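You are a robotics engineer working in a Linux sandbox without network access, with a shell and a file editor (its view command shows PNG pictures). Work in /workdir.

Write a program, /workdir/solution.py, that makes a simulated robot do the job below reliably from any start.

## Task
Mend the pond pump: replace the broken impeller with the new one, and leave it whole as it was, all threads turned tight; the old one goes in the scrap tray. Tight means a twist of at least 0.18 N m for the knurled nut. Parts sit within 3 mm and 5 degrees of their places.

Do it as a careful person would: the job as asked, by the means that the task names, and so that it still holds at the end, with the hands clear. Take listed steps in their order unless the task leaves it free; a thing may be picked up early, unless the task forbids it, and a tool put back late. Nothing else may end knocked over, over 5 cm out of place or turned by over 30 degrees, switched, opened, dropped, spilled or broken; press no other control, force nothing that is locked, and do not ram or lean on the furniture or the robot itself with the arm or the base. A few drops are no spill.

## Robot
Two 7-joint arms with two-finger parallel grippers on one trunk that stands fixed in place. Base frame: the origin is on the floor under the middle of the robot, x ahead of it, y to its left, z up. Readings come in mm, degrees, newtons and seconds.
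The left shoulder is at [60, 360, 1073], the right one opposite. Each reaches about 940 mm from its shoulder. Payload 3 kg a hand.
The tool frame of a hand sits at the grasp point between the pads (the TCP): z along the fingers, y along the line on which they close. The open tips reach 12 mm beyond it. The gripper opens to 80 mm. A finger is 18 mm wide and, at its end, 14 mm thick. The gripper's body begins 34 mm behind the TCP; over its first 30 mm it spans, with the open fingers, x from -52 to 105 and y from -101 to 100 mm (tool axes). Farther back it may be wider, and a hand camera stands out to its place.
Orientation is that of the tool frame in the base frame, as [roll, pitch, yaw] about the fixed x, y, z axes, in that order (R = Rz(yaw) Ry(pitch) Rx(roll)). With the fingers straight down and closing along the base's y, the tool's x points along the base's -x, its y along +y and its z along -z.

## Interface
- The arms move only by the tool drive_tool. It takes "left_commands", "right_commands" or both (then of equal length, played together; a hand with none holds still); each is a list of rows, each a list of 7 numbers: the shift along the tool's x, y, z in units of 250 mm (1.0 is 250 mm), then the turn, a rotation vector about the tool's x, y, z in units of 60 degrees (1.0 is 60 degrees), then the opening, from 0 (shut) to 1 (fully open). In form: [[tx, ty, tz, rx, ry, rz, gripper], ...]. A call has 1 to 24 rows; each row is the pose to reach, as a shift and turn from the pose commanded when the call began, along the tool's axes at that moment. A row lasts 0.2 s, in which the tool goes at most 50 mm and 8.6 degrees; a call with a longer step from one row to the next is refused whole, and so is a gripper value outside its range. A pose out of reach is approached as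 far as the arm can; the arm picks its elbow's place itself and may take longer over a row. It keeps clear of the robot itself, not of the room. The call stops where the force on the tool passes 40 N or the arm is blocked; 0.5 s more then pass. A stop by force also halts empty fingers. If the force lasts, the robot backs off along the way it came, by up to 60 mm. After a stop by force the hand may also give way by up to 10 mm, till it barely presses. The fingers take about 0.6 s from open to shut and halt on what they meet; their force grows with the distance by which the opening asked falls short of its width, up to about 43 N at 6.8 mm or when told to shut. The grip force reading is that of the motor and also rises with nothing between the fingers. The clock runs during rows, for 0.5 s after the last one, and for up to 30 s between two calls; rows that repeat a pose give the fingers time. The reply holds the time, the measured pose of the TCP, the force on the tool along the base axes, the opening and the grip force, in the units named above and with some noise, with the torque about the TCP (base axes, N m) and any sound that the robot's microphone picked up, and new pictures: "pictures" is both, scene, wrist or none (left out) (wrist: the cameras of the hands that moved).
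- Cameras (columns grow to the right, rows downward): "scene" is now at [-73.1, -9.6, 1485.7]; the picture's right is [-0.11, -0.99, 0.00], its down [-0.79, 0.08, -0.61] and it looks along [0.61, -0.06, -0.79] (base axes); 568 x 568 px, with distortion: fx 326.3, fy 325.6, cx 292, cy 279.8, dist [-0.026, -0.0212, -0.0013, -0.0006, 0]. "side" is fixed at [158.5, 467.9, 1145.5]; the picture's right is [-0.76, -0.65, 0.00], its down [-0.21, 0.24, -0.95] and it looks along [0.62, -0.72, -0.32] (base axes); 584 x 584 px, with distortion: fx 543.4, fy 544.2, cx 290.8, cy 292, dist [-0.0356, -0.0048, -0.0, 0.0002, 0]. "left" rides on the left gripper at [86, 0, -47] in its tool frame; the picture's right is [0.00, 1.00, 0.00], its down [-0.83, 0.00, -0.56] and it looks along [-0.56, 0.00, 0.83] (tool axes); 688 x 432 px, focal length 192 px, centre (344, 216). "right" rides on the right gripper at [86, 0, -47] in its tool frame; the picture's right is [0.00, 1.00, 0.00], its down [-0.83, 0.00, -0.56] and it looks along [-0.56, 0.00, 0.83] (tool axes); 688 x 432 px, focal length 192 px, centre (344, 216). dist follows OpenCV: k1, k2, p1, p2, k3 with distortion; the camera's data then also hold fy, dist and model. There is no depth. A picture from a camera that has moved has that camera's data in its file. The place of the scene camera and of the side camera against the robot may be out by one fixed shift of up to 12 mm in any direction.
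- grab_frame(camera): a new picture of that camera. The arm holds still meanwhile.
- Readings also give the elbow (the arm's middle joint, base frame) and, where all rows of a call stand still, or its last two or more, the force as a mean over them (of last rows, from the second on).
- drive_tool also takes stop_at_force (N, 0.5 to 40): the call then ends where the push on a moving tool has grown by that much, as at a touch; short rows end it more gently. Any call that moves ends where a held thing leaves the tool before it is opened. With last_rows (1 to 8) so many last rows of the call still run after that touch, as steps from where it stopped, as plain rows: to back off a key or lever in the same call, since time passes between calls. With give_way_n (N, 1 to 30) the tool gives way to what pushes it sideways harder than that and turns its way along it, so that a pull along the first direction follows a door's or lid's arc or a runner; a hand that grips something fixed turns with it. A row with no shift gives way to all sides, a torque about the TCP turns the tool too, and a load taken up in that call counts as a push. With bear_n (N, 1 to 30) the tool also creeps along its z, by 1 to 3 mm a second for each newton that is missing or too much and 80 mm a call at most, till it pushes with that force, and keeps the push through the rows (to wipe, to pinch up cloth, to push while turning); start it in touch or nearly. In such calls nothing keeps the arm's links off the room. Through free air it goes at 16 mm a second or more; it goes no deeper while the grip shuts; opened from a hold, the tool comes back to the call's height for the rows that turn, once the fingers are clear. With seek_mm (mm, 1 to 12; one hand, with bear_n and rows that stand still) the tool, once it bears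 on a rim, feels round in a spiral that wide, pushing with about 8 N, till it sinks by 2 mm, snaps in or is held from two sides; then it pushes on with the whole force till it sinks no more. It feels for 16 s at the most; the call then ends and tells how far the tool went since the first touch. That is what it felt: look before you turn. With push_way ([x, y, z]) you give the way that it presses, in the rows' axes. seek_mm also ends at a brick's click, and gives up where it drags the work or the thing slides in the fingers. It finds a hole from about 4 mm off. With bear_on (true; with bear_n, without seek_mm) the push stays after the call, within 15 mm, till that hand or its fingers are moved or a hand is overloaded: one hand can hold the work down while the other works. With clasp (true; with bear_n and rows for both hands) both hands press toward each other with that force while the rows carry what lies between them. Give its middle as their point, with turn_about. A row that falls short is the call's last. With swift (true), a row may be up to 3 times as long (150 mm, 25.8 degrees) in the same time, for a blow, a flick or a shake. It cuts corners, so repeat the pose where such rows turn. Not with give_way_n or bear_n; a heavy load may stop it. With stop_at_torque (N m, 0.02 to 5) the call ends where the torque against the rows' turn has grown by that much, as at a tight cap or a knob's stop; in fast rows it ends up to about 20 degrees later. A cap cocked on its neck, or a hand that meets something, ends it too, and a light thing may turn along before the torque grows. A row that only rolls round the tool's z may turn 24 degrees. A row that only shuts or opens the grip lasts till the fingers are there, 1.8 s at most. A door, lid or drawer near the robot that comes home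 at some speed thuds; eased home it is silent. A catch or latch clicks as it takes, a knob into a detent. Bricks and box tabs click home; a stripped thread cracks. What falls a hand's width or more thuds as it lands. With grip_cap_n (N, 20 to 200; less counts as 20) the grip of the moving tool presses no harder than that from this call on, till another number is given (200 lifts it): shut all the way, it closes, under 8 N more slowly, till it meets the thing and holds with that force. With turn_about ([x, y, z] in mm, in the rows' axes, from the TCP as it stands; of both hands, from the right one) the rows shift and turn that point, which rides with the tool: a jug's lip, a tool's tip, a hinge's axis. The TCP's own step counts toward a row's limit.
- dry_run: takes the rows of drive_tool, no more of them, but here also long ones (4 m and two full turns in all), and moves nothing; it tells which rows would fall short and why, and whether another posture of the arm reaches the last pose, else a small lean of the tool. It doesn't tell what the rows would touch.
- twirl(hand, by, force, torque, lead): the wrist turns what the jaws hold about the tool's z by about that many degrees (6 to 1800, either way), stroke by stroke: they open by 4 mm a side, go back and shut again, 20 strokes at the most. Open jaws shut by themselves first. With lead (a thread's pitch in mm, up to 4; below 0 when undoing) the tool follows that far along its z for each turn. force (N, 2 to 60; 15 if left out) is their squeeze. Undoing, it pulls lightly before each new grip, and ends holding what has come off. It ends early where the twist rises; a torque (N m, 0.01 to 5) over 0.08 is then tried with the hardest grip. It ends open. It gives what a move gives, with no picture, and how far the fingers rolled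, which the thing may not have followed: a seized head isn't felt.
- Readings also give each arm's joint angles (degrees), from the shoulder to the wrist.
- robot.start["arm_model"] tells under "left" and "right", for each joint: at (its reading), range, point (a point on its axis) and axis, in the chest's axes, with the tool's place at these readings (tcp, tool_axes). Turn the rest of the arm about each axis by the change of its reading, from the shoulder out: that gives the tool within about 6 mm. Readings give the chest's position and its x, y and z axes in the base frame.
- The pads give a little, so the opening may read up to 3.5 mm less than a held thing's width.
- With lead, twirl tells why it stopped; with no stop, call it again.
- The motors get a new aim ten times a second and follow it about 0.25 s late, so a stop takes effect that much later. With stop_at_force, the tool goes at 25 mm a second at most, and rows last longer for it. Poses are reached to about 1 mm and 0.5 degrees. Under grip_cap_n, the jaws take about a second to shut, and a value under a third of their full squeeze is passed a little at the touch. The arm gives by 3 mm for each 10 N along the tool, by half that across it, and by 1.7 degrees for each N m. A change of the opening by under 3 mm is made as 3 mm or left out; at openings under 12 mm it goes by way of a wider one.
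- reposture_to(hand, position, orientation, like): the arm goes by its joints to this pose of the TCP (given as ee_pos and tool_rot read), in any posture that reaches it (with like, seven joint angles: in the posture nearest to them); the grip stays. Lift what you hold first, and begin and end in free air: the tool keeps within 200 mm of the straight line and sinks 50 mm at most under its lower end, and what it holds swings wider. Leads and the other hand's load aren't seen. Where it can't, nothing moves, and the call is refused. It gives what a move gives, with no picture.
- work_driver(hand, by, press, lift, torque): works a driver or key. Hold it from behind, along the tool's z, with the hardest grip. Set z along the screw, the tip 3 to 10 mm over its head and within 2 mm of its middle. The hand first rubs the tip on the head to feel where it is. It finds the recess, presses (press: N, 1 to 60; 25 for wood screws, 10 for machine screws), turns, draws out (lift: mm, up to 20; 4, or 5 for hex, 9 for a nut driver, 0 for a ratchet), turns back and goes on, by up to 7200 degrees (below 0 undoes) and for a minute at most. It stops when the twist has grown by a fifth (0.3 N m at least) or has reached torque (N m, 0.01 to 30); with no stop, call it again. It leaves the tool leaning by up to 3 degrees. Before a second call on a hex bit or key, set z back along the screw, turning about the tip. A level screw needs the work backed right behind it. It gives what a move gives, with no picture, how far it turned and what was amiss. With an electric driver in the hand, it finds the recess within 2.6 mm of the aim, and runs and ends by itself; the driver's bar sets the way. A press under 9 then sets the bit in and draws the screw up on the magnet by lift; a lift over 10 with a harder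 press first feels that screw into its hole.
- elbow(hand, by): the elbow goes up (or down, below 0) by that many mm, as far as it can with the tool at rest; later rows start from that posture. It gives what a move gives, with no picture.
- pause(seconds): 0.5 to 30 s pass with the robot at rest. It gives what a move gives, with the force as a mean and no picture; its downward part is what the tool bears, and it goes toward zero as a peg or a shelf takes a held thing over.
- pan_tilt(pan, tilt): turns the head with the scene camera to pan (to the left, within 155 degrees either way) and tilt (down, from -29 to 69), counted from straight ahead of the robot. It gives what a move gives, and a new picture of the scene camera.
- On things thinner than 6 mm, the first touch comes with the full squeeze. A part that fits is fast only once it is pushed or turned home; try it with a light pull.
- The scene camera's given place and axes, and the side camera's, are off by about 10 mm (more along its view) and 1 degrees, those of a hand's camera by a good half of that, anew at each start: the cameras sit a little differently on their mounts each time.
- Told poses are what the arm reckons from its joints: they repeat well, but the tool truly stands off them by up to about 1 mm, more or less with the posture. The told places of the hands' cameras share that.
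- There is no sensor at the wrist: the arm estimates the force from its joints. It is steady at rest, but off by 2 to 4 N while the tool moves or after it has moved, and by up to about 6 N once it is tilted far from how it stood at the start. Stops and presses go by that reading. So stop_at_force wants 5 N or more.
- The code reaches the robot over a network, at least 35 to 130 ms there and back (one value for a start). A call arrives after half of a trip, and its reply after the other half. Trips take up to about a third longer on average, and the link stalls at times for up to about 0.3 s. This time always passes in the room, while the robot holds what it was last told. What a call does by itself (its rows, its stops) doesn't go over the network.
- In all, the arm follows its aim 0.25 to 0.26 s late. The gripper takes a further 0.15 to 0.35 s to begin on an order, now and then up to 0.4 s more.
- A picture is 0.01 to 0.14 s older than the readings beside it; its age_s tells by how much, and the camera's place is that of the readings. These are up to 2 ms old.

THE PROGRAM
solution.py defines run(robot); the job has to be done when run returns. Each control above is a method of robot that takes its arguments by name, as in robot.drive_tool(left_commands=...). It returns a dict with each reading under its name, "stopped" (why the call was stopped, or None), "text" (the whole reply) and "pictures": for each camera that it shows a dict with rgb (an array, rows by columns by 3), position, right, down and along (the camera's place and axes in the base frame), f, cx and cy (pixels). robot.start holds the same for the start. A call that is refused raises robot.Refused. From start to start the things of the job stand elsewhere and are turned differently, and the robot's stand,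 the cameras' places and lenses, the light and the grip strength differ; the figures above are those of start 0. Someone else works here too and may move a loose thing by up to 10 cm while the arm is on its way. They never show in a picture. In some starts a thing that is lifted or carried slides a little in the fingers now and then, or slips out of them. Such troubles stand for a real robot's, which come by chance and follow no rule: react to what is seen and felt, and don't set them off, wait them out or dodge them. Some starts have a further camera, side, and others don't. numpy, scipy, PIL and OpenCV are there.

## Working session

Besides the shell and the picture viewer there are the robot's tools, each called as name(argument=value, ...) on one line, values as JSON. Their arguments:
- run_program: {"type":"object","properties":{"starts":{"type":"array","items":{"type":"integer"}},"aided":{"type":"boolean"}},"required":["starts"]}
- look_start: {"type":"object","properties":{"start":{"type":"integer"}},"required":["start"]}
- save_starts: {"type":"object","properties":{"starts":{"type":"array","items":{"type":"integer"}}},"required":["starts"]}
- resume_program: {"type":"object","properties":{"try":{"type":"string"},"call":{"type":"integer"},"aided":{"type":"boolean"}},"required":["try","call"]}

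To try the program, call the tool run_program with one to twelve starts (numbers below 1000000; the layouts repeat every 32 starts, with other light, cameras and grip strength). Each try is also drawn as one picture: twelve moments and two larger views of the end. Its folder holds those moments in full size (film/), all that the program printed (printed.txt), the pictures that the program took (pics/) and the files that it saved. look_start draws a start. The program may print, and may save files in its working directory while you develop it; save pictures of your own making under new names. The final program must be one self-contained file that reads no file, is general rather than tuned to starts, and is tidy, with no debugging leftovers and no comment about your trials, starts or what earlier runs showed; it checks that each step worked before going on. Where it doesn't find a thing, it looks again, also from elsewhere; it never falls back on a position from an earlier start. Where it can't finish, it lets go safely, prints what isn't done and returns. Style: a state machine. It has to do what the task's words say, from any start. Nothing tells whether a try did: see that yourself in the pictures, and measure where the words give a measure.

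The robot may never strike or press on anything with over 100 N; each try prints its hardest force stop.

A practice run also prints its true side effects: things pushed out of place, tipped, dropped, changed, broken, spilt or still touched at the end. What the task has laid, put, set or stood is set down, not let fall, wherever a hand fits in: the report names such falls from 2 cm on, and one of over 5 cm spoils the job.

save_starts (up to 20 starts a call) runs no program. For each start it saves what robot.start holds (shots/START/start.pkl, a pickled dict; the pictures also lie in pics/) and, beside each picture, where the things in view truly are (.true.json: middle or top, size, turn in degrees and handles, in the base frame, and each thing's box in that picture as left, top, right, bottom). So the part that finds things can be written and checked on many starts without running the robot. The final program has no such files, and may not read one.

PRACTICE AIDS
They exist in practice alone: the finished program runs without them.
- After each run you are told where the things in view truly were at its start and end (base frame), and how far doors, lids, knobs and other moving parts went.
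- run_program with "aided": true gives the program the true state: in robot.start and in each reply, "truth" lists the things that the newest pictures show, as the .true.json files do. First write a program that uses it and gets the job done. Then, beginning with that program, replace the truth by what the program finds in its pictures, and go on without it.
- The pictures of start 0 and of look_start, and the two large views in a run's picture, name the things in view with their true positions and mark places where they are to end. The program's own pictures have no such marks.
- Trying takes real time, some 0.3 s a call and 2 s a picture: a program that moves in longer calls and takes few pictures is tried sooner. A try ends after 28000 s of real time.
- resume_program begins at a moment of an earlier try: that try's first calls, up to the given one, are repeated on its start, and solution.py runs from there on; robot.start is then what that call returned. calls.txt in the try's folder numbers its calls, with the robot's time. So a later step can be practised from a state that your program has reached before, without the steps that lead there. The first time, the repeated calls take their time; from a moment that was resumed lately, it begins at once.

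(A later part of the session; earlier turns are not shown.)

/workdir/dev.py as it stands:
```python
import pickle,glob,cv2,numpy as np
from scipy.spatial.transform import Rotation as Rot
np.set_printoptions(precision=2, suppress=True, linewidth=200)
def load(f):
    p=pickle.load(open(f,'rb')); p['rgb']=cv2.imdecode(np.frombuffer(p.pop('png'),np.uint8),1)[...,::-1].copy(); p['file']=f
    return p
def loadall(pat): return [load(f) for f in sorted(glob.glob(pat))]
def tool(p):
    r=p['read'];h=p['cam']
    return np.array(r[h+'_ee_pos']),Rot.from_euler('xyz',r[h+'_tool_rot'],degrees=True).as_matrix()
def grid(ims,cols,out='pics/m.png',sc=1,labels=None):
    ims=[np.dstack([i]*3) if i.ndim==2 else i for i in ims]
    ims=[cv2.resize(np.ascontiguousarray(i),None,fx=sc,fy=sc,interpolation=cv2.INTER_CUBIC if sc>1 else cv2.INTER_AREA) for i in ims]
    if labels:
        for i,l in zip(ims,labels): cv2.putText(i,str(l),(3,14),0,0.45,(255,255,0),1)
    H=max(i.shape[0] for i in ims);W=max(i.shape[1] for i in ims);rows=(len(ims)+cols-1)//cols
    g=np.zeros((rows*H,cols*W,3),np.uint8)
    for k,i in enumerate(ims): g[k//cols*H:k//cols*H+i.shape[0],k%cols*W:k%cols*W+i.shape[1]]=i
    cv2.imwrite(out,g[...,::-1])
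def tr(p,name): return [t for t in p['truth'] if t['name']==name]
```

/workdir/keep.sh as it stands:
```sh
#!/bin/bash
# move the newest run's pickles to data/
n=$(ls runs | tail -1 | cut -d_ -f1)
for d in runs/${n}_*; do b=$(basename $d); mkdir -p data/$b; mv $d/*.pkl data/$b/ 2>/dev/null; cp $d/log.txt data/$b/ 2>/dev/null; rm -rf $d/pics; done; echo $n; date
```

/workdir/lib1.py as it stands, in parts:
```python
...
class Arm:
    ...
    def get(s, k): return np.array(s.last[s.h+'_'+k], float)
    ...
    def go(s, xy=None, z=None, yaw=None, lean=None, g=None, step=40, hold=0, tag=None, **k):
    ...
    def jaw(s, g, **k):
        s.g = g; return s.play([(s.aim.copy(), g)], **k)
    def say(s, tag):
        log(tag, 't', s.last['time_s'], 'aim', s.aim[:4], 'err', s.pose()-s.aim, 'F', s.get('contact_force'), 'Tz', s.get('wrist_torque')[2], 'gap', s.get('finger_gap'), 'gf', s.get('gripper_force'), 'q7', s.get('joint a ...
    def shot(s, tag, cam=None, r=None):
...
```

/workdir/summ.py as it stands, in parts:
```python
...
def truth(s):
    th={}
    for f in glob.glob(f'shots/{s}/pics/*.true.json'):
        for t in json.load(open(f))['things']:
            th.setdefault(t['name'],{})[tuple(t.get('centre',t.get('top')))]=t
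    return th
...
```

View /workdir/pics/m.png

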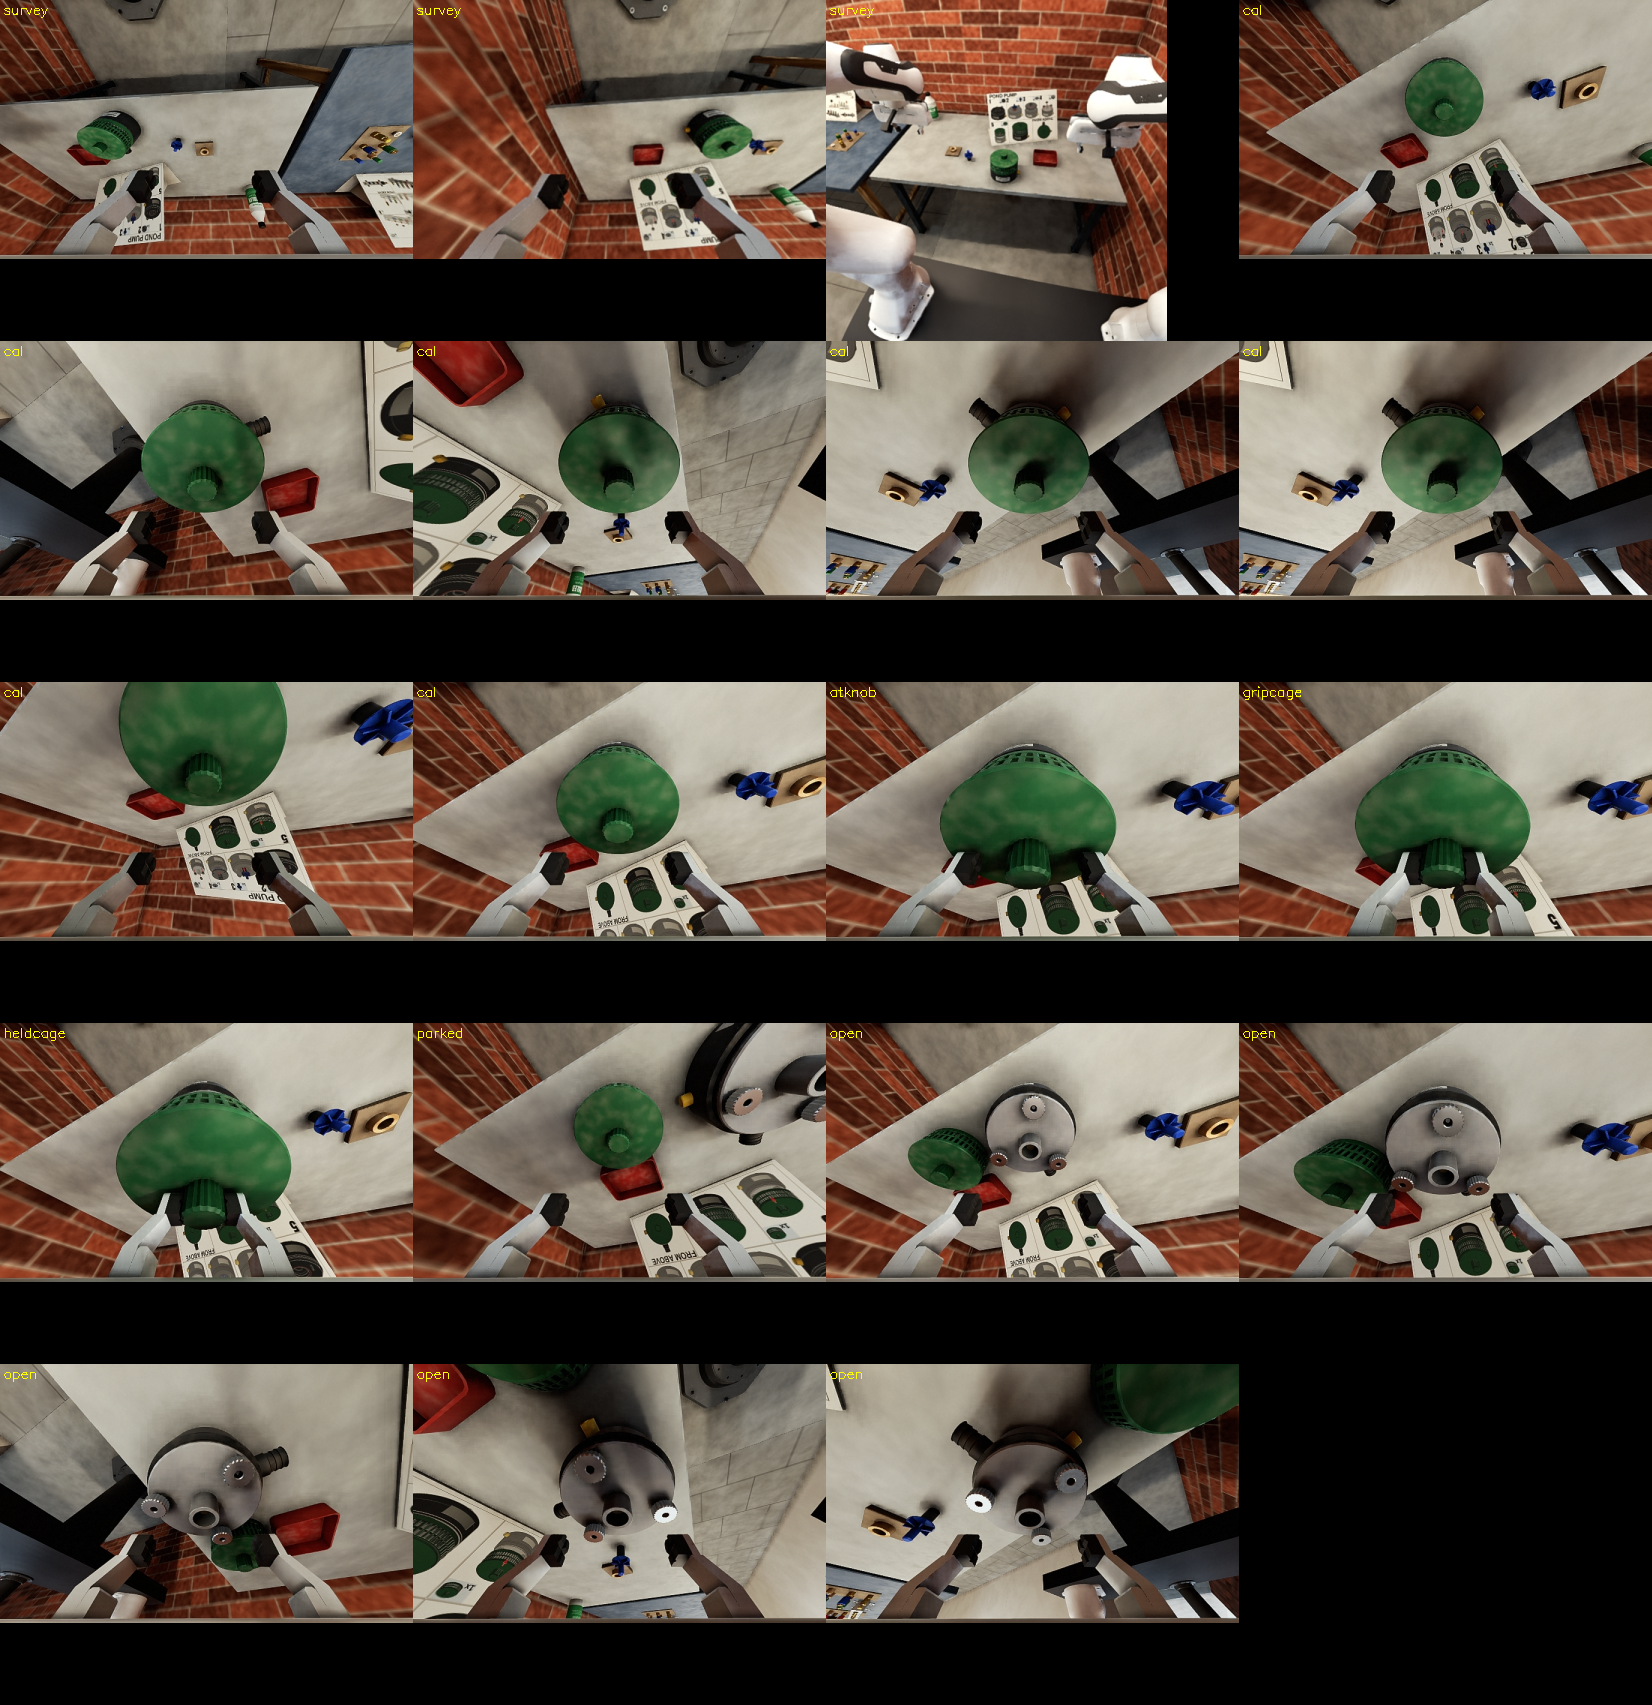

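```bash
cd /workdir && python3 - <<'E'
from dev import *
P=[load(f) for f in ['data/008_start0/v001_right_heldnut.pkl','data/008_start0/v003_right_nut.pkl','data/008_start0/v014_right_nut.pkl','data/008_start0/v016_right_cover.pkl','data/008_start0/v018_right_heldcover.pkl','data/008_start0/v022_right_coverpark.pkl','data/008_start0/v024_right_well.pkl','data/008_start0/v027_right_well.pkl','data/009_start0/v002_right_heldold.pkl','data/009_start0/v004_right_intray.pkl','data/009_start0/v007_left_new.pkl','data/010_start0/v001_left_heldnew.pkl']]
grid([p['rgb'] for p in P],3,sc=0.9,labels=[p['tag'] for p in P])
E
```

```text
(no output)
```

View /workdir/pics/m.png

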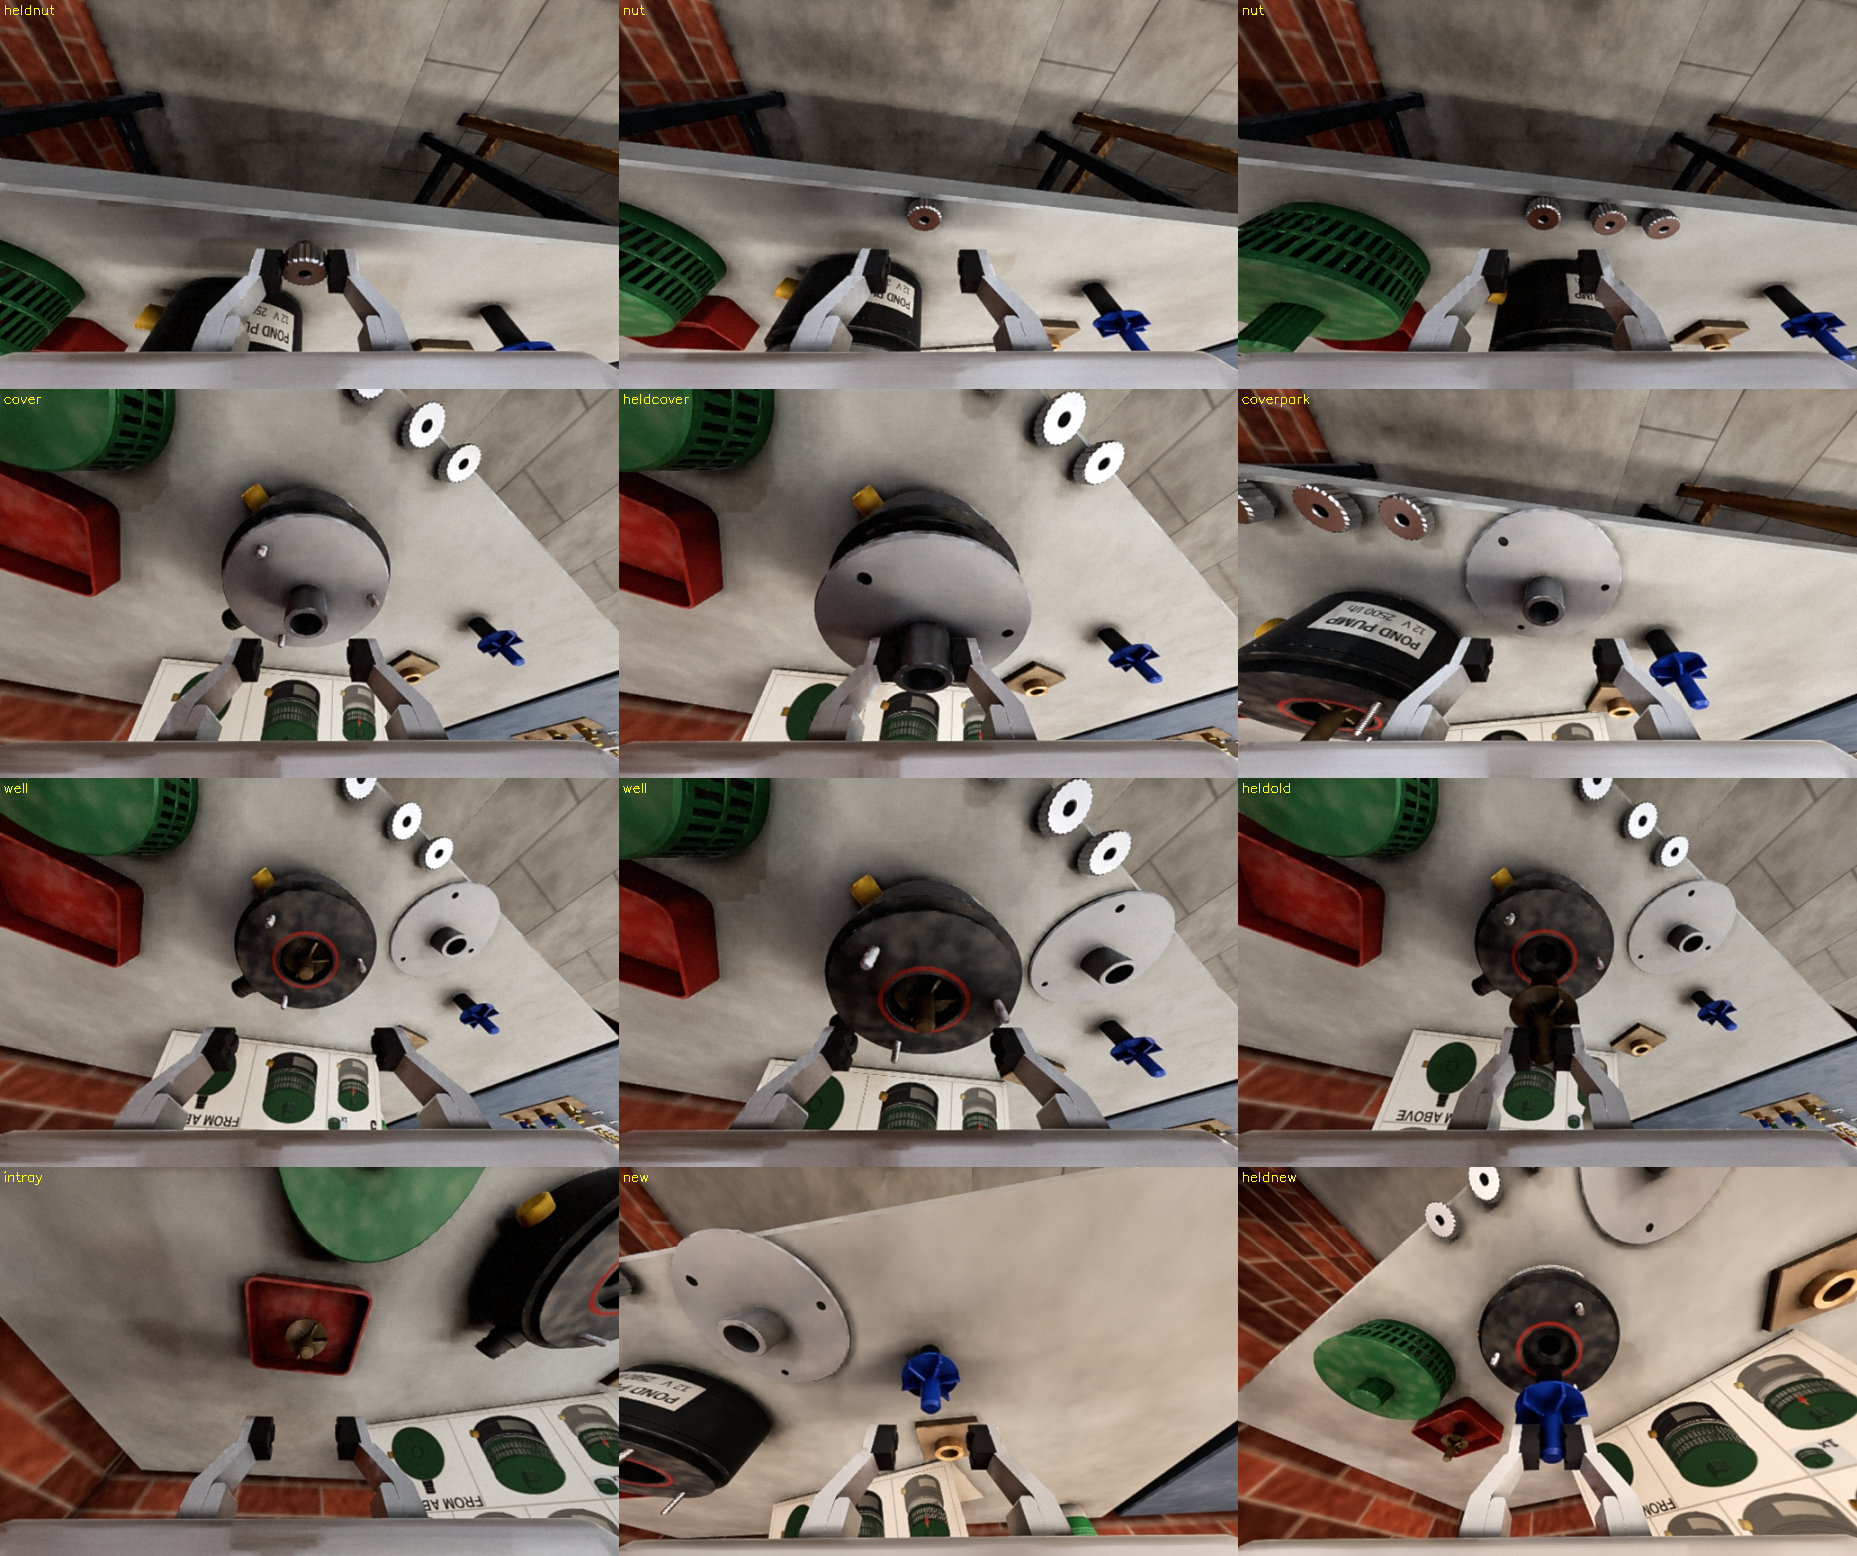

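```bash
cd /workdir && cut -c1-260 data/011_start0/log.txt | head -120
```

```text
start t 510.4 aim [ 647.6 -126.4  844.8   24.2] err [ 0.  0.  0. -0.  0.  0.] F [-1.5  0.3  1.7] Tz 0.2 gap 24.8 gf 22.7 q7 19.4 stopped in row 6 (right hand): the force on the tool changed by as much as was asked; the commanded pose now lies on the row's line
seek t 516.4 aim [ 646.6 -127.4  840.2   24.1] err [ 0.  0.  0. -0.  0.  0.] F [-1.6 -0.5  2.6] Tz 0.12 gap 24.8 gf 23.2 q7 19.2 the right tool went since the first touch: [-0.9, -1.1, -4.3] stopped in row 3 (right hand): it sank and bears again, or is held fr
, -373.9, 1271.0]
right joints allow a turn about the tool's z of: [150.0, -240.0]
the right tool went since the first touch: [-0.9, -1.1, -4.3]
chest position: [-0.0, -0.1, 1073.0]
chest axes: [[1.0, 0.0, 0.0], [0.0, 1.0, 0.0], [0.0, 0.0, 1.0]]
head pan, tilt: [-6.0, 52.3]
stopped in row 3 (right hand): it sank and bears again, or is held from two sides; the commanded pose is now the measured one
   pic 1 seek pump housing [682, -99, 783] y-123 t0; new impeller [673, -84, 796] y-53 t0; pump cover [673, -85, 826] y-124 t0; knurled nut [544, -6, 748] y146 t0; knurled nut [540, -50, 748] y157 t0; knurled nut [645, -127, 830] y-170 t0; strainer cage [602, 
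still t 517.6 aim [ 646.6 -127.4  840.2   24.1] err [0. 0. 0. 0. 0. 0.] F [-1.5 -0.4  2. ] Tz 0.12 gap 24.8 gf 22.7 q7 19.2
screw t 519.4 aim [ 646.6 -127.4  839.9  -77.4] err [-0.9 -1.8  0.3 -0.1 -0.  -0.2] F [-4.7 -4.7  3.1] Tz 0.13 gap 24.8 gf 23.0 q7 110.1
   pic 2 screw knurled nut [645, -127, 830] y88 t0
screw t 528.3 aim [ 646.6 -127.4  839.1  -77.4] err [-1.3  0.  -0.  -0.2 -0.2  0.1] F [-5.5 -2.5  1.3] Tz 0.04 gap 25.1 gf 24.9 q7 110.2
   pic 3 screw new impeller [673, -85, 796] y-53 t0; knurled nut [645, -128, 829] y155 t0
screw t 536.9 aim [ 646.6 -127.4  838.3  -77.4] err [-0.8 -1.3 -0.2 -0.3 -0.1  0. ] F [-6.4 -4.2  2.7] Tz 0.07 gap 24.8 gf 23.0 q7 110.4
   pic 4 screw new impeller [673, -85, 796] y-52 t0; pump cover [673, -85, 826] y-123 t0; knurled nut [645, -128, 829] y-123 t0
screw t 544.4 aim [ 646.6 -127.4  837.5  -77.4] err [-1.  -1.1 -0.3 -0.6  0.1 -0. ] F [-4.9 -4.1  0.4] Tz 0.04 gap 24.8 gf 23.6 q7 110.4
   pic 5 screw knurled nut [645, -128, 828] y-62 t0
screw t 552.4 aim [ 646.6 -127.4  836.7  -77.4] err [-0.9 -1.  -0.  -0.3  0.   0.2] F [-4.2 -3.2 -0.1] Tz 0.11 gap 24.8 gf 23.3 q7 109.7
   pic 6 screw knurled nut [645, -128, 827] y-1 t0
screw t 560.3 aim [ 646.6 -127.4  835.9  -77.4] err [-1.   0.  -0.5 -0.4 -0.2 -0. ] F [-7.2 -3.9  0.8] Tz -0.2 gap 25.4 gf 25.6 q7 109.7
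   pic 7 screw knurled nut [645, -128, 826] y70 t0
screw t 568.1 aim [ 646.6 -127.4  835.1  -77.4] err [-1.2  0.2 -0.4 -0.5 -0.  -0.1] F [-2.8 -1.1  0.1] Tz 0.14 gap 24.8 gf 24.2 q7 110.1
   pic 8 screw knurled nut [645, -128, 825] y148 t0
screw t 575.3 aim [ 644.8 -129.1  834.3   50.7] err [ 0.  0.  0. -0.  0.  0.] F [0.5 1.6 1.4] Tz 0.13 gap 24.8 gf 22.9 q7 -5.9 stopped in row 9 (right hand): the torque grew by the amount asked; the commanded pose is now the measured one
   pic 9 screw knurled nut [645, -128, 825] y-21 t0
rest t 577.0 aim [ 644.8 -129.1  834.3   50.7] err [ 0.  0.  0. -0.  0.  0.] F [0.1 1.5 1.7] Tz 0.13 gap 24.8 gf 23.6 q7 -5.9
free t 580.0 aim [ 644.8 -129.1  834.3   50.7] err [ 0.  -0.1  0.  -0.   0.   0. ] F [0.1 1.  1.2] Tz 0.09 gap 32.7 gf 0.0 q7 -6.0
free t 582.3 aim [ 644.8 -129.1  834.3   60. ] err [-0.3 -0.4  0.1 -0.1 -0.  -0.1] F [-0.6 -0.5  0.6] Tz 0.04 gap 32.7 gf 0.0 q7 -14.3
held t 585.0 aim [ 644.8 -129.1  834.3   60. ] err [-0.2 -0.5  0.1 -0.2 -0.2 -0. ] F [ 0.3 -0.8  0.3] Tz 0.04 gap 24.8 gf 42.8 q7 -14.5
step t 586.4 aim [ 644.8 -129.1  834.3   57. ] err [-0.2 -0.4  0.1  0.1 -0.3  0.1] F [0.9 0.5 0.4] Tz 0.15 gap 24.8 gf 42.9 q7 -12.1
   pic 10 step pump housing [681, -99, 783] y-123 t0; knurled nut [645, -128, 825] y-24 t0
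step t 587.9 aim [ 644.8 -129.1  834.3   54. ] err [-0.3 -0.4  0.1  0.2  0.   0.2] F [ 0.   0.6 -0.1] Tz 0.15 gap 24.8 gf 42.5 q7 -9.4
   pic 11 step knurled nut [645, -128, 825] y-26 t0
step t 589.3 aim [ 644.8 -129.1  834.3   51. ] err [-0.4 -0.4  0.1 -0.1 -0.1  0.2] F [1.1 0.2 0.8] Tz 0.19 gap 24.8 gf 42.4 q7 -6.5
   pic 12 step knurled nut [645, -128, 825] y-29 t0
step t 590.8 aim [ 644.8 -129.1  834.3   48. ] err [-0.3 -0.2  0.1 -0.1 -0.2 -0.2] F [-2.7 -0.2  0.8] Tz 0.16 gap 24.8 gf 43.0 q7 -3.7
   pic 13 step knurled nut [645, -128, 825] y-32 t0
step t 592.2 aim [ 644.8 -129.1  834.3   45. ] err [-0.3 -0.1  0.1  0.1 -0.3 -0.2] F [-3.4  1.6  1. ] Tz 0.14 gap 24.8 gf 43.0 q7 -1.2
   pic 14 step knurled nut [645, -128, 825] y-34 t0
step t 593.7 aim [ 644.8 -129.1  834.3   42. ] err [-0.3  0.   0.1 -0.  -0.   0. ] F [1.  1.7 0.7] Tz 0.12 gap 24.8 gf 42.8 q7 1.5
   pic 15 step knurled nut [645, -128, 825] y-36 t0
step t 595.1 aim [ 644.8 -129.1  834.3   39. ] err [-0.3  0.   0.1 -0.  -0.1 -0.1] F [-3.1  1.6  1.8] Tz 0.1 gap 24.8 gf 42.8 q7 4.9
   pic 16 step knurled nut [645, -128, 825] y-39 t0
step t 596.6 aim [ 644.8 -129.1  834.3   36. ] err [-0.4  0.1  0.1 -0.1 -0.1 -0.1] F [-3.8  2.3  1.8] Tz 0.15 gap 24.8 gf 42.7 q7 7.6
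   pic 17 step knurled nut [645, -128, 825] y-42 t0
step t 598.1 aim [ 644.8 -129.1  834.3   33. ] err [-0.4  0.1  0.1 -0.1 -0.1 -0.1] F [-4.7  2.5  2.6] Tz 0.05 gap 24.8 gf 43.2 q7 10.3
   pic 18 step knurled nut [645, -128, 825] y-45 t0
step t 599.5 aim [ 644.8 -129.1  834.3   30. ] err [-0.4  0.2  0.1  0.2 -0.1 -0.3] F [-4.8  2.   2. ] Tz 0.11 gap 24.4 gf 42.9 q7 12.9
   pic 19 step knurled nut [645, -128, 825] y-48 t0
step t 601.0 aim [ 644.8 -129.1  834.3   27. ] err [-0.5  0.2  0.1  0.3  0.1 -0.1] F [-3.7  1.8  1.7] Tz 0.06 gap 24.4 gf 42.9 q7 15.4
   pic 20 step knurled nut [645, -128, 825] y-51 t0
step t 602.4 aim [ 644.8 -129.1  834.3   24. ] err [-0.5  0.3  0.1  0.1  0.1 -0.2] F [-3.5  1.6  1.6] Tz 0.1 gap 24.4 gf 43.1 q7 18.4
   pic 21 step knurled nut [645, -128, 825] y-54 t0
back t 603.9 aim [ 644.8 -129.1  834.3   25. ] err [-0.5  0.3  0.1  0.   0.1 -0.4] F [-4.   0.5  1.9] Tz 0.11 gap 24.4 gf 42.5 q7 17.6
   pic 22 step knurled nut [645, -128, 825] y-53 t0
back t 605.3 aim [ 644.8 -129.1  834.3   26. ] err [-0.5  0.3  0.1 -0.   0.3 -0.2] F [-3.9  0.5  1.2] Tz 0.06 gap 24.4 gf 43.2 q7 16.7
   pic 23 step knurled nut [645, -128, 825] y-52 t0
back t 606.8 aim [ 644.8 -129.1  834.3   27. ] err [-0.4  0.3  0.1 -0.  -0.  -0.4] F [-4.2  0.4  0.9] Tz 0.04 gap 24.4 gf 43.2 q7 15.7
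   pic 24 step knurled nut [645, -128, 825] y-51 t0
back t 608.2 aim [ 644.8 -129.1  834.3   28. ] err [-0.4  0.2  0.1 -0.   0.1 -0.1] F [-3.7  0.2  0.8] Tz 0.0 gap 24.4 gf 43.3 q7 14.7
   pic 25 step knurled nut [645, -128, 825] y-49 t0
back t 609.7 aim [ 644.8 -129.1  834.3   38. ] err [-0.3  0.1  0.1 -0.2  0.2 -0.4] F [-3.3 -0.7  2.4] Tz -0.07 gap 24.4 gf 43.0 q7 5.9
   pic 26 step knurled nut [645, -128, 825] y-40 t0
back t 611.2 aim [ 644.8 -129.1  834.3   48. ] err [-0.2 -0.1  0.1 -0.1  0.1 -0.3] F [-0.9  0.5  0.5] Tz 0.0 gap 24.4 gf 43.0 q7 -3.5
   pic 27 step knurled nut [645, -128, 825] y-29 t0
back t 612.6 aim [ 644.8 -129.1  834.3   58. ] err [-0.1 -0.2  0.1 -0.1  0.2 -0.2] F [0.1 0.7 0.5] Tz 0.04 gap 24.4 gf 43.2 q7 -12.0
   pic 28 step knurled nut [645, -128, 825] y-19 t0
back t 614.1 aim [ 644.8 -129.1  834.3   68. ] err [ 0.1 -0.3  0.2 -0.1  0.2 -0.3] F [-0.5  1.8  0.3] Tz 0.07 gap 24.4 gf 43.1 q7 -21.2
   pic 29 step knurled nut [645, -128, 825] y-9 t0
back t 615.5 aim [ 644.8 -129.1  834.3   78. ] err [ 0.3 -0.3  0.2 -0.2  0.3 -0.1] F [-1.9  0.1  1.1] Tz 0.02 gap 24.4 gf 42.6 q7 -30.4
   pic 30 step knurled nut [645, -128, 825] y1 t0
back t 617.0 aim [ 644.8 -129.1  834.3   88. ] err [ 0.4 -0.3  0.2 -0.1  0.3 -0.1] F [-1.8 -1.2  0.9] Tz 0.02 gap 24.4 gf 42.9 q7 -39.7
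   pic 31 step knurled nut [645, -128, 825] y11 t0
twirl t 633.8 aim [ 645.1 -128.6  834.5  -91.2] err [0. 0. 0. 0. 0. 0.] F [0.1 1.5 0.6] Tz 0.12 gap 38.6 gf 0.0 q7 101.6 fingers rolled: 166.0 strokes: 3 stopped: the twist at the wrist rose to the torque asked for
 35.0, -19.7, 108.2, 17.5, 40.5, 101.6]
right_elbow: [265.0, -223.0, 1288.0]
chest position: [-0.0, -0.1, 1073.0]
chest axes: [[1.0, 0.0, 0.0], [0.0, 1.0, 0.0], [0.0, 0.0, 1.0]]
head pan, tilt: [-6.0, 52.3]
fingers rolled: 166.0
strokes: 3
stopped: the twist at the wrist rose to the torque asked for
   pic 32 twirl new impeller [673, -85, 796] y-53 t0; pump cover [673, -85, 826] y-124 t0; knurled nut [645, -128, 824] y165 t0
```

```bash
cd /workdir && tail -3 runs/011_start0/calls.txt | cut -c1-200; cat > e9.py <<'E'

def run(robot):
    a = Arm(robot, 'right'); a.say('start')
    a.go(yaw=40); a.jaw(0,grip_cap_n=200);  a.go(hold=3); a.say('held')
    for i in range(8):
        a.go(yaw=a.aim[3]+(0.7 if i<4 else 8),hold=3); a.say('back'); a.shot('step')
    for i in range(16):
        a.go(yaw=a.aim[3]-4,hold=3); a.say('step'); a.shot('step')
    a.jaw(36); a.go(z=900,tag='after')
    a.go((602,-290),900,0,g=60,tag='cage'); c=Arm.truth['strainer cage'][0]['centre']; p=np.array(Arm.truth['pump cover'][0]['centre'][:2])
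    a.go(c,830,hold=1); a.go(z=809,step=6,hold=1); a.jaw(0); a.say('grip cage'); a.go(z=930); a.go(p,930,tag='heldcage')
    for off,dy in (((4,0),0),((2,0),0),((0,0),40),((0,0),0)):
        a.go(z=895,step=10); a.say('up'); a.go(p+off,yaw=dy,hold=1); a.say(f'over {off} {dy}'); a.go(z=868,step=2,stop_at_force=7); a.say('touch'); a.shot('cageon')
        for k in range(6):
            a.go(z=a.aim[2]-2.5,hold=2); a.say('press')
            if a.get('contact_force')[2]>30: break
        a.shot('cageon'); p=np.array(Arm.truth['pump cover'][0]['centre'][:2])
    a.go(z=871); a.jaw(60); a.go(z=930,tag='end')
E
cat lib1.py e9.py > solution.py
```

```text
429 617.0 s grab_frame
430 633.8 s twirl
431 633.9 s grab_frame
```

resume_program(try="011_start0", call=430, aided=true)

```text
start 0: the program ran to its end; ended at 742 s after 106 calls; force stops 0; side effects: none; picture: runs/012_start0/film.png
truly, at the start (base frame, mm): pump housing middle [685.0, -97.0, 783.0], turned -123.0 degrees; new impeller middle [670.0, 197.0, 774.0], turned -33.0 degrees; pump cover middle [676.0, -84.0, 826.0], turned -123.0 degrees; knurled nut middle [648.0, -126.0, 824.0], turned -123.0 degrees; knurled nut middle [653.0, -38.0, 824.0], turned -123.0 degrees; strainer cage middle [676.0, -83.0, 840.0], turned -123.0 degrees; scrap tray top [746.0, -339.0, 744.0], turned -97.0 degrees; parts board middle [810.0, 187.0, 753.0], turned -97.0 degrees
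truly, at the end (base frame, mm): pump housing middle [679.0, -100.0, 783.0], turned -123.0 degrees; pump cover middle [671.0, -86.0, 826.0], turned -123.0 degrees; knurled nut middle [544.0, -6.0, 748.0], turned 146.0 degrees; knurled nut middle [540.0, -50.0, 748.0], turned 157.0 degrees; knurled nut middle [643.0, -129.0, 824.0], turned 163.0 degrees; strainer cage middle [671.0, -86.0, 840.0], turned -123.0 degrees; broken impeller middle [745.0, -338.0, 778.0], turned -147.0 degrees; scrap tray top [746.0, -339.0, 744.0], turned -97.0 degrees; scrap tray middle [746.0, -339.0, 755.0], turned -97.0 degrees; leaflet middle [1005.0, -8.0, 873.0], turned -78.0 degrees; parts board middle [810.0, 187.0, 753.0], turned -97.0 degrees
```

```bash
cd /workdir && ./keep.sh; cut -c1-250 data/012_start0/log.txt | sed 's/new impeller [^;]*;//; s/ q7 [-0-9.]*//; s/ gap [0-9.]* gf [0-9.]*//; s/ t [0-9.]* aim//' | grep -v '^   pic [0-9]* [a-z]* $'
```

```text
012
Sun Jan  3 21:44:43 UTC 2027
start [ 645.4 -128.5  834.5  -91.2] err [ 0.  0.  0. -0.  0.  0.] F [0.1 1.5 0.6] Tz 0.12 fingers rolled: 166.0 strokes: 3 stopped: the twist at the wrist rose to the torque asked for
held [ 645.4 -128.5  834.5   40. ] err [-0.2 -0.3 -0.2  0.1 -0.1  0. ] F [-1.1  2.1  0.9] Tz -0.11
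back [ 645.4 -128.5  834.5   40.7] err [-0.2 -0.3 -0.2 -0.3 -0.1  0. ] F [-0.5  1.7  0.8] Tz -0.12
   pic 1 step pump housing [681, -99, 783] y-123 t0; pump cover [673, -85, 826] y-124 t0; knurled nut [544, -6, 748] y146 t0; knurled nut [540, -50, 748] y157 t0; knurled nut [645, -128, 824] y166 t0; strainer cage [602, -290, 777] y-123 t0; broken i
back [ 645.4 -128.5  834.5   41.4] err [-0.2 -0.3 -0.2 -0.2 -0.  -0.1] F [-0.1  1.3  0.6] Tz -0.14
back [ 645.4 -128.5  834.5   42.1] err [-0.2 -0.3 -0.2 -0.2 -0.  -0.1] F [-0.1  1.1  0.9] Tz -0.07
back [ 645.4 -128.5  834.5   42.8] err [-0.2 -0.3 -0.2 -0.4  0.1 -0.1] F [-0.1  1.2  0.6] Tz -0.11
   pic 4 step pump cover [673, -85, 826] y-123 t0
back [ 645.4 -128.5  834.5   50.8] err [-0.2 -0.3 -0.2 -0.1  0.1 -0.2] F [-2.5  0.3  0.3] Tz 0.07
   pic 5 step knurled nut [645, -128, 824] y167 t0
back [ 645.4 -128.5  834.5   58.8] err [-0.2 -0.5 -0.2  0.1 -0.1 -0. ] F [-2.2 -1.8 -1.3] Tz 0.08
back [ 645.4 -128.5  834.5   66.8] err [-0.1 -0.4 -0.2 -0.1  0.  -0.2] F [-2.3 -0.5  0.9] Tz -0.03
   pic 7 step knurled nut [645, -128, 824] y170 t0
back [ 645.4 -128.5  834.5   74.8] err [-0.1 -0.5 -0.2 -0.3  0.2 -0.3] F [0.7 0.7 0. ] Tz -0.13
   pic 8 step knurled nut [645, -128, 824] y178 t0
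step [ 645.4 -128.5  834.5   70.8] err [ 0.  -0.3 -0.2  0.4  0.1 -0.3] F [0.7 1.2 0.7] Tz 0.16
   pic 9 step knurled nut [645, -128, 824] y176 t0
step [ 645.4 -128.5  834.5   66.8] err [ 0.  -0.2 -0.2  0.4  0.1 -0.2] F [-0.3  0.   1.6] Tz 0.2
   pic 10 step pump cover [673, -85, 826] y-124 t0; knurled nut [645, -128, 824] y173 t0
step [ 645.4 -128.5  834.5   62.8] err [-0.1 -0.3 -0.2  0.3 -0.1 -0.2] F [0.6 0.6 1.3] Tz 0.29
   pic 11 step knurled nut [645, -128, 824] y170 t0
step [ 645.4 -128.5  834.5   58.8] err [ 0.  -0.2 -0.2  0.6 -0.1 -0.2] F [0.3 0.7 1.1] Tz 0.25
   pic 12 step knurled nut [645, -128, 824] y167 t0
step [ 645.4 -128.5  834.5   54.8] err [ 0.  -0.2 -0.3  0.6  0.  -0.1] F [0.1 0.9 1.4] Tz 0.35
   pic 13 step knurled nut [645, -128, 824] y164 t0
step [ 645.4 -128.5  834.5   50.8] err [ 0.  -0.1 -0.3  0.5  0.1 -0.1] F [1.1 0.1 0.5] Tz -0.03
step [ 645.4 -128.5  834.5   46.8] err [ 0.1  0.  -0.3  0.5  0.1 -0.1] F [1.1 0.8 0.1] Tz 0.35
step [ 645.4 -128.5  834.5   42.8] err [-0.1 -0.2 -0.3  0.1  0.1 -0.1] F [0.6 0.6 0. ] Tz 0.23
step [ 645.4 -128.5  834.5   38.8] err [ 0.  -0.1 -0.3  0.1  0.2  0. ] F [ 2.3  1.6 -0.9] Tz 0.04
step [ 645.4 -128.5  834.5   34.8] err [ 0.  -0.1 -0.3  0.1  0.  -0.1] F [ 0.7  1.8 -0.9] Tz 0.15
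step [ 645.4 -128.5  834.5   30.8] err [ 0.  -0.1 -0.3  0.1  0.1 -0.1] F [0.2 2.  0. ] Tz -0.09
step [ 645.4 -128.5  834.5   26.8] err [ 0.1  0.  -0.3  0.5  0.  -0. ] F [0.8 1.7 1.2] Tz 0.04
step [ 645.4 -128.5  834.5   22.8] err [ 0.  -0.1 -0.3  0.7  0.  -0. ] F [-0.5  1.6  1.6] Tz 0.37
   pic 21 step knurled nut [645, -128, 824] y163 t0
step [ 645.4 -128.5  834.5   18.8] err [ 0.   0.  -0.3  0.5  0.1 -0. ] F [0.7 0.7 1.8] Tz 0.5
step [ 645.4 -128.5  834.5   14.8] err [ 0.   0.  -0.3  0.4  0.1  0. ] F [0.8 0.  1.5] Tz 0.3
step [ 645.4 -128.5  834.5   10.8] err [ 0.   0.  -0.3  0.3  0.1  0.1] F [-0.1  0.1 -0.4] Tz 0.13
grip cage [ 602. -290.  809.    0.] err [-0.3  0.5  0.4  0.1 -0.1  0.2] F [-1.4 -0.2  2.6] Tz 0.27
   pic 27 heldcage strainer cage [673, -84, 897] y-123 t0
up [673. -85. 895.   0.] err [ 0.3  0.4  0.2  0.   0.  -0.2] F [-1.9  0.1  0.4] Tz 0.03
over (4, 0) 0 [677. -85. 895.   0.] err [-0.9 -0.5 -0.7 -0.1 -0.2 -0.2] F [-4.7  0.4 -0.4] Tz -0.08
touch [675.9 -85.  874.7   0. ] err [ 0.  0.  0. -0.  0.  0.] F [-2.7  0.6 -0.6] Tz -0.22 stopped in row 14 (right hand): the force on the tool changed by as much as was asked; the commanded pose now lies on the r
   pic 28 cageon strainer cage [675, -85, 843] y-123 t3
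press [675.9 -85.  872.2   0. ] err [ 0.3 -0.1  2.4 -0.   0.   0. ] F [-5.6  0.2  3.2] Tz -0.22
press [675.9 -85.  869.7   0. ] err [ 0.3  0.   4.7 -0.   0.1  0. ] F [-9.  -1.1  8.7] Tz -0.24
press [675.9 -85.  867.2   0. ] err [ 0.2  0.   7.1 -0.   0.3  0. ] F [-10.8  -2.   12.2] Tz -0.24
press [675.9 -85.  864.7   0. ] err [ 0.3  0.1  9.6 -0.   0.4 -0.1] F [-12.7  -2.9  15.7] Tz -0.26
press [675.9 -85.  862.2   0. ] err [ 0.2  0.3 11.8 -0.1  0.6 -0.1] F [-15.4  -4.   20.7] Tz -0.27
press [675.9 -85.  859.7   0. ] err [ 0.   0.4 13.8 -0.1  0.6 -0.1] F [-17.   -4.9  25. ] Tz -0.31
   pic 29 cageon pump housing [681, -99, 784] y-123 t0; knurled nut [645, -128, 825] y163 t0; strainer cage [675, -85, 842] y-124 t2
up [675.9 -85.  895.    0. ] err [ 0.8 -0.3 -0.5 -0.   0.   0. ] F [-0.6  0.4 -1.1] Tz 0.08
over (2, 0) 0 [675. -85. 895.   0.] err [ 0.8 -0.1 -0.1  0.   0.   0. ] F [-0.1  0.8 -0.3] Tz -0.01
touch [675.7 -85.  874.4   0. ] err [0. 0. 0. 0. 0. 0.] F [-1.2 -0.5  2.1] Tz 0.0 stopped in row 14 (right hand): the force on the tool changed by as much as was asked; the commanded pose now lies on the row's lin
   pic 30 cageon strainer cage [674, -85, 842] y-123 t2
press [675.7 -85.  871.9   0. ] err [ 0.   0.1  2.4 -0.   0.2  0. ] F [-2.2 -1.2  4.9] Tz -0.01
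press [675.7 -85.  869.4   0. ] err [-0.1  0.2  4.6 -0.   0.3  0. ] F [-4.5 -2.2 10.4] Tz -0.02
press [675.7 -85.  866.9   0. ] err [-0.2  0.2  6.8 -0.   0.5 -0.1] F [-6.7 -3.1 14. ] Tz 0.01
press [675.7 -85.  864.4   0. ] err [-0.5  0.1  8.9 -0.   0.7  0. ] F [-9.2 -4.2 17.7] Tz 0.0
press [675.7 -85.  861.9   0. ] err [-1.9 -0.5  9.9 -0.   0.6  0.1] F [-13.4  -6.6  20.4] Tz -0.01 heard: snap
press [675.7 -85.  859.4   0. ] err [-1.8 -0.5 12.5 -0.   0.5  0.1] F [-16.2  -6.9  25.8] Tz 0.08
   pic 31 cageon strainer cage [674, -85, 840] y-123 t1
up [675.7 -85.  895.    0. ] err [ 0.2 -0.2  0.1  0.   0.1 -0.1] F [-1.5 -0.7 -2.5] Tz -0.19 heard: pop
over (0, 0) 40 [673. -85. 895.  40.] err [ 0.1 -0.1 -0.7 -0.3  0.2  0.2] F [ 0.3 -1.6 -0.3] Tz -0.11
touch [673.3 -85.5 873.3  40.2] err [ 0.  0.  0. -0.  0.  0.] F [-1.7  0.7  1.9] Tz 0.12 stopped in row 14 (right hand): the force on the tool changed by as much as was asked; the commanded pose now lies on the r
   pic 32 cageon pump housing [681, -100, 783] y-123 t0; pump cover [672, -85, 826] y-124 t0; knurled nut [644, -128, 824] y163 t0; strainer cage [673, -85, 841] y-83 t1
press [673.3 -85.5 870.8  40.2] err [ 0.2 -0.1  2.4 -0.  -0.1  0. ] F [-2.6  0.1  4.6] Tz 0.14
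press [673.3 -85.5 868.3  40.2] err [ 0.  -0.2  4.5 -0.1  0.   0.1] F [-2.9 -1.1  9.3] Tz 0.07
press [673.3 -85.5 865.8  40.2] err [-0.1 -0.1  6.7 -0.1  0.   0.1] F [-3.6 -1.8 13.1] Tz 0.11
press [673.3 -85.5 863.3  40.2] err [ 0.1  0.2  8.8 -0.1 -0.1 -0.1] F [-5.1 -1.5 17.2] Tz 0.13
press [673.3 -85.5 860.8  40.2] err [-0.6 -0.6 10.8 -0.   0.1  0.1] F [-11.9  -5.5  22.8] Tz 0.13 heard: snap
press [673.3 -85.5 858.3  40.2] err [-0.6 -0.6 13.3 -0.   0.1  0.1] F [-13.6  -6.1  26.5] Tz 0.13
   pic 33 cageon strainer cage [672, -86, 840] y-83 t0
up [673.3 -85.5 895.   40.2] err [-0.6  0.5  0.1 -0.  -0.5 -0. ] F [-1.6 -0.9 -1.5] Tz 0.0 heard: pop
over (0, 0) 0 [672. -85. 895.   0.] err [ 0.   0.7  0.   0.1 -0.8  0.1] F [-0.4  0.8 -1.4] Tz -0.13
touch [672.  -85.5 873.6   0.1] err [0. 0. 0. 0. 0. 0.] F [-3.  -2.1  0.9] Tz -0.02 stopped in row 13 (right hand): the force on the tool changed by as much as was asked; the commanded pose now lies on the row's l
   pic 34 cageon pump housing [679, -100, 783] y-123 t0; pump cover [671, -86, 826] y-123 t0; knurled nut [643, -129, 824] y163 t0; strainer cage [671, -85, 842] y-123 t1
press [672.  -85.5 871.1   0.1] err [ 0.1  0.1  2.3 -0.   0.1  0. ] F [-4.6 -4.6  4.4] Tz -0.04
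press [672.  -85.5 868.6   0.1] err [ 0.1  0.3  4.3  0.   0.3 -0.1] F [-5.7 -4.8  8.3] Tz -0.04
press [672.  -85.5 866.1   0.1] err [ 0.2  0.4  6.5  0.   0.3 -0.2] F [-7.3 -5.3 11.5] Tz -0.04
press [672.  -85.5 863.6   0.1] err [-0.7 -0.5  7.9 -0.   0.4  0.1] F [-13.2  -8.9  17.4] Tz 0.0 heard: snap
press [672.  -85.5 861.1   0.1] err [-0.8 -0.5 10.4 -0.1  0.4  0.1] F [-12.9  -9.8  20.6] Tz 0.04
press [672.  -85.5 858.6   0.1] err [-0.8 -0.5 12.9 -0.1  0.4  0.1] F [-13.8  -8.9  25.7] Tz 0.03
   pic 35 cageon strainer cage [671, -86, 840] y-123 t0
```

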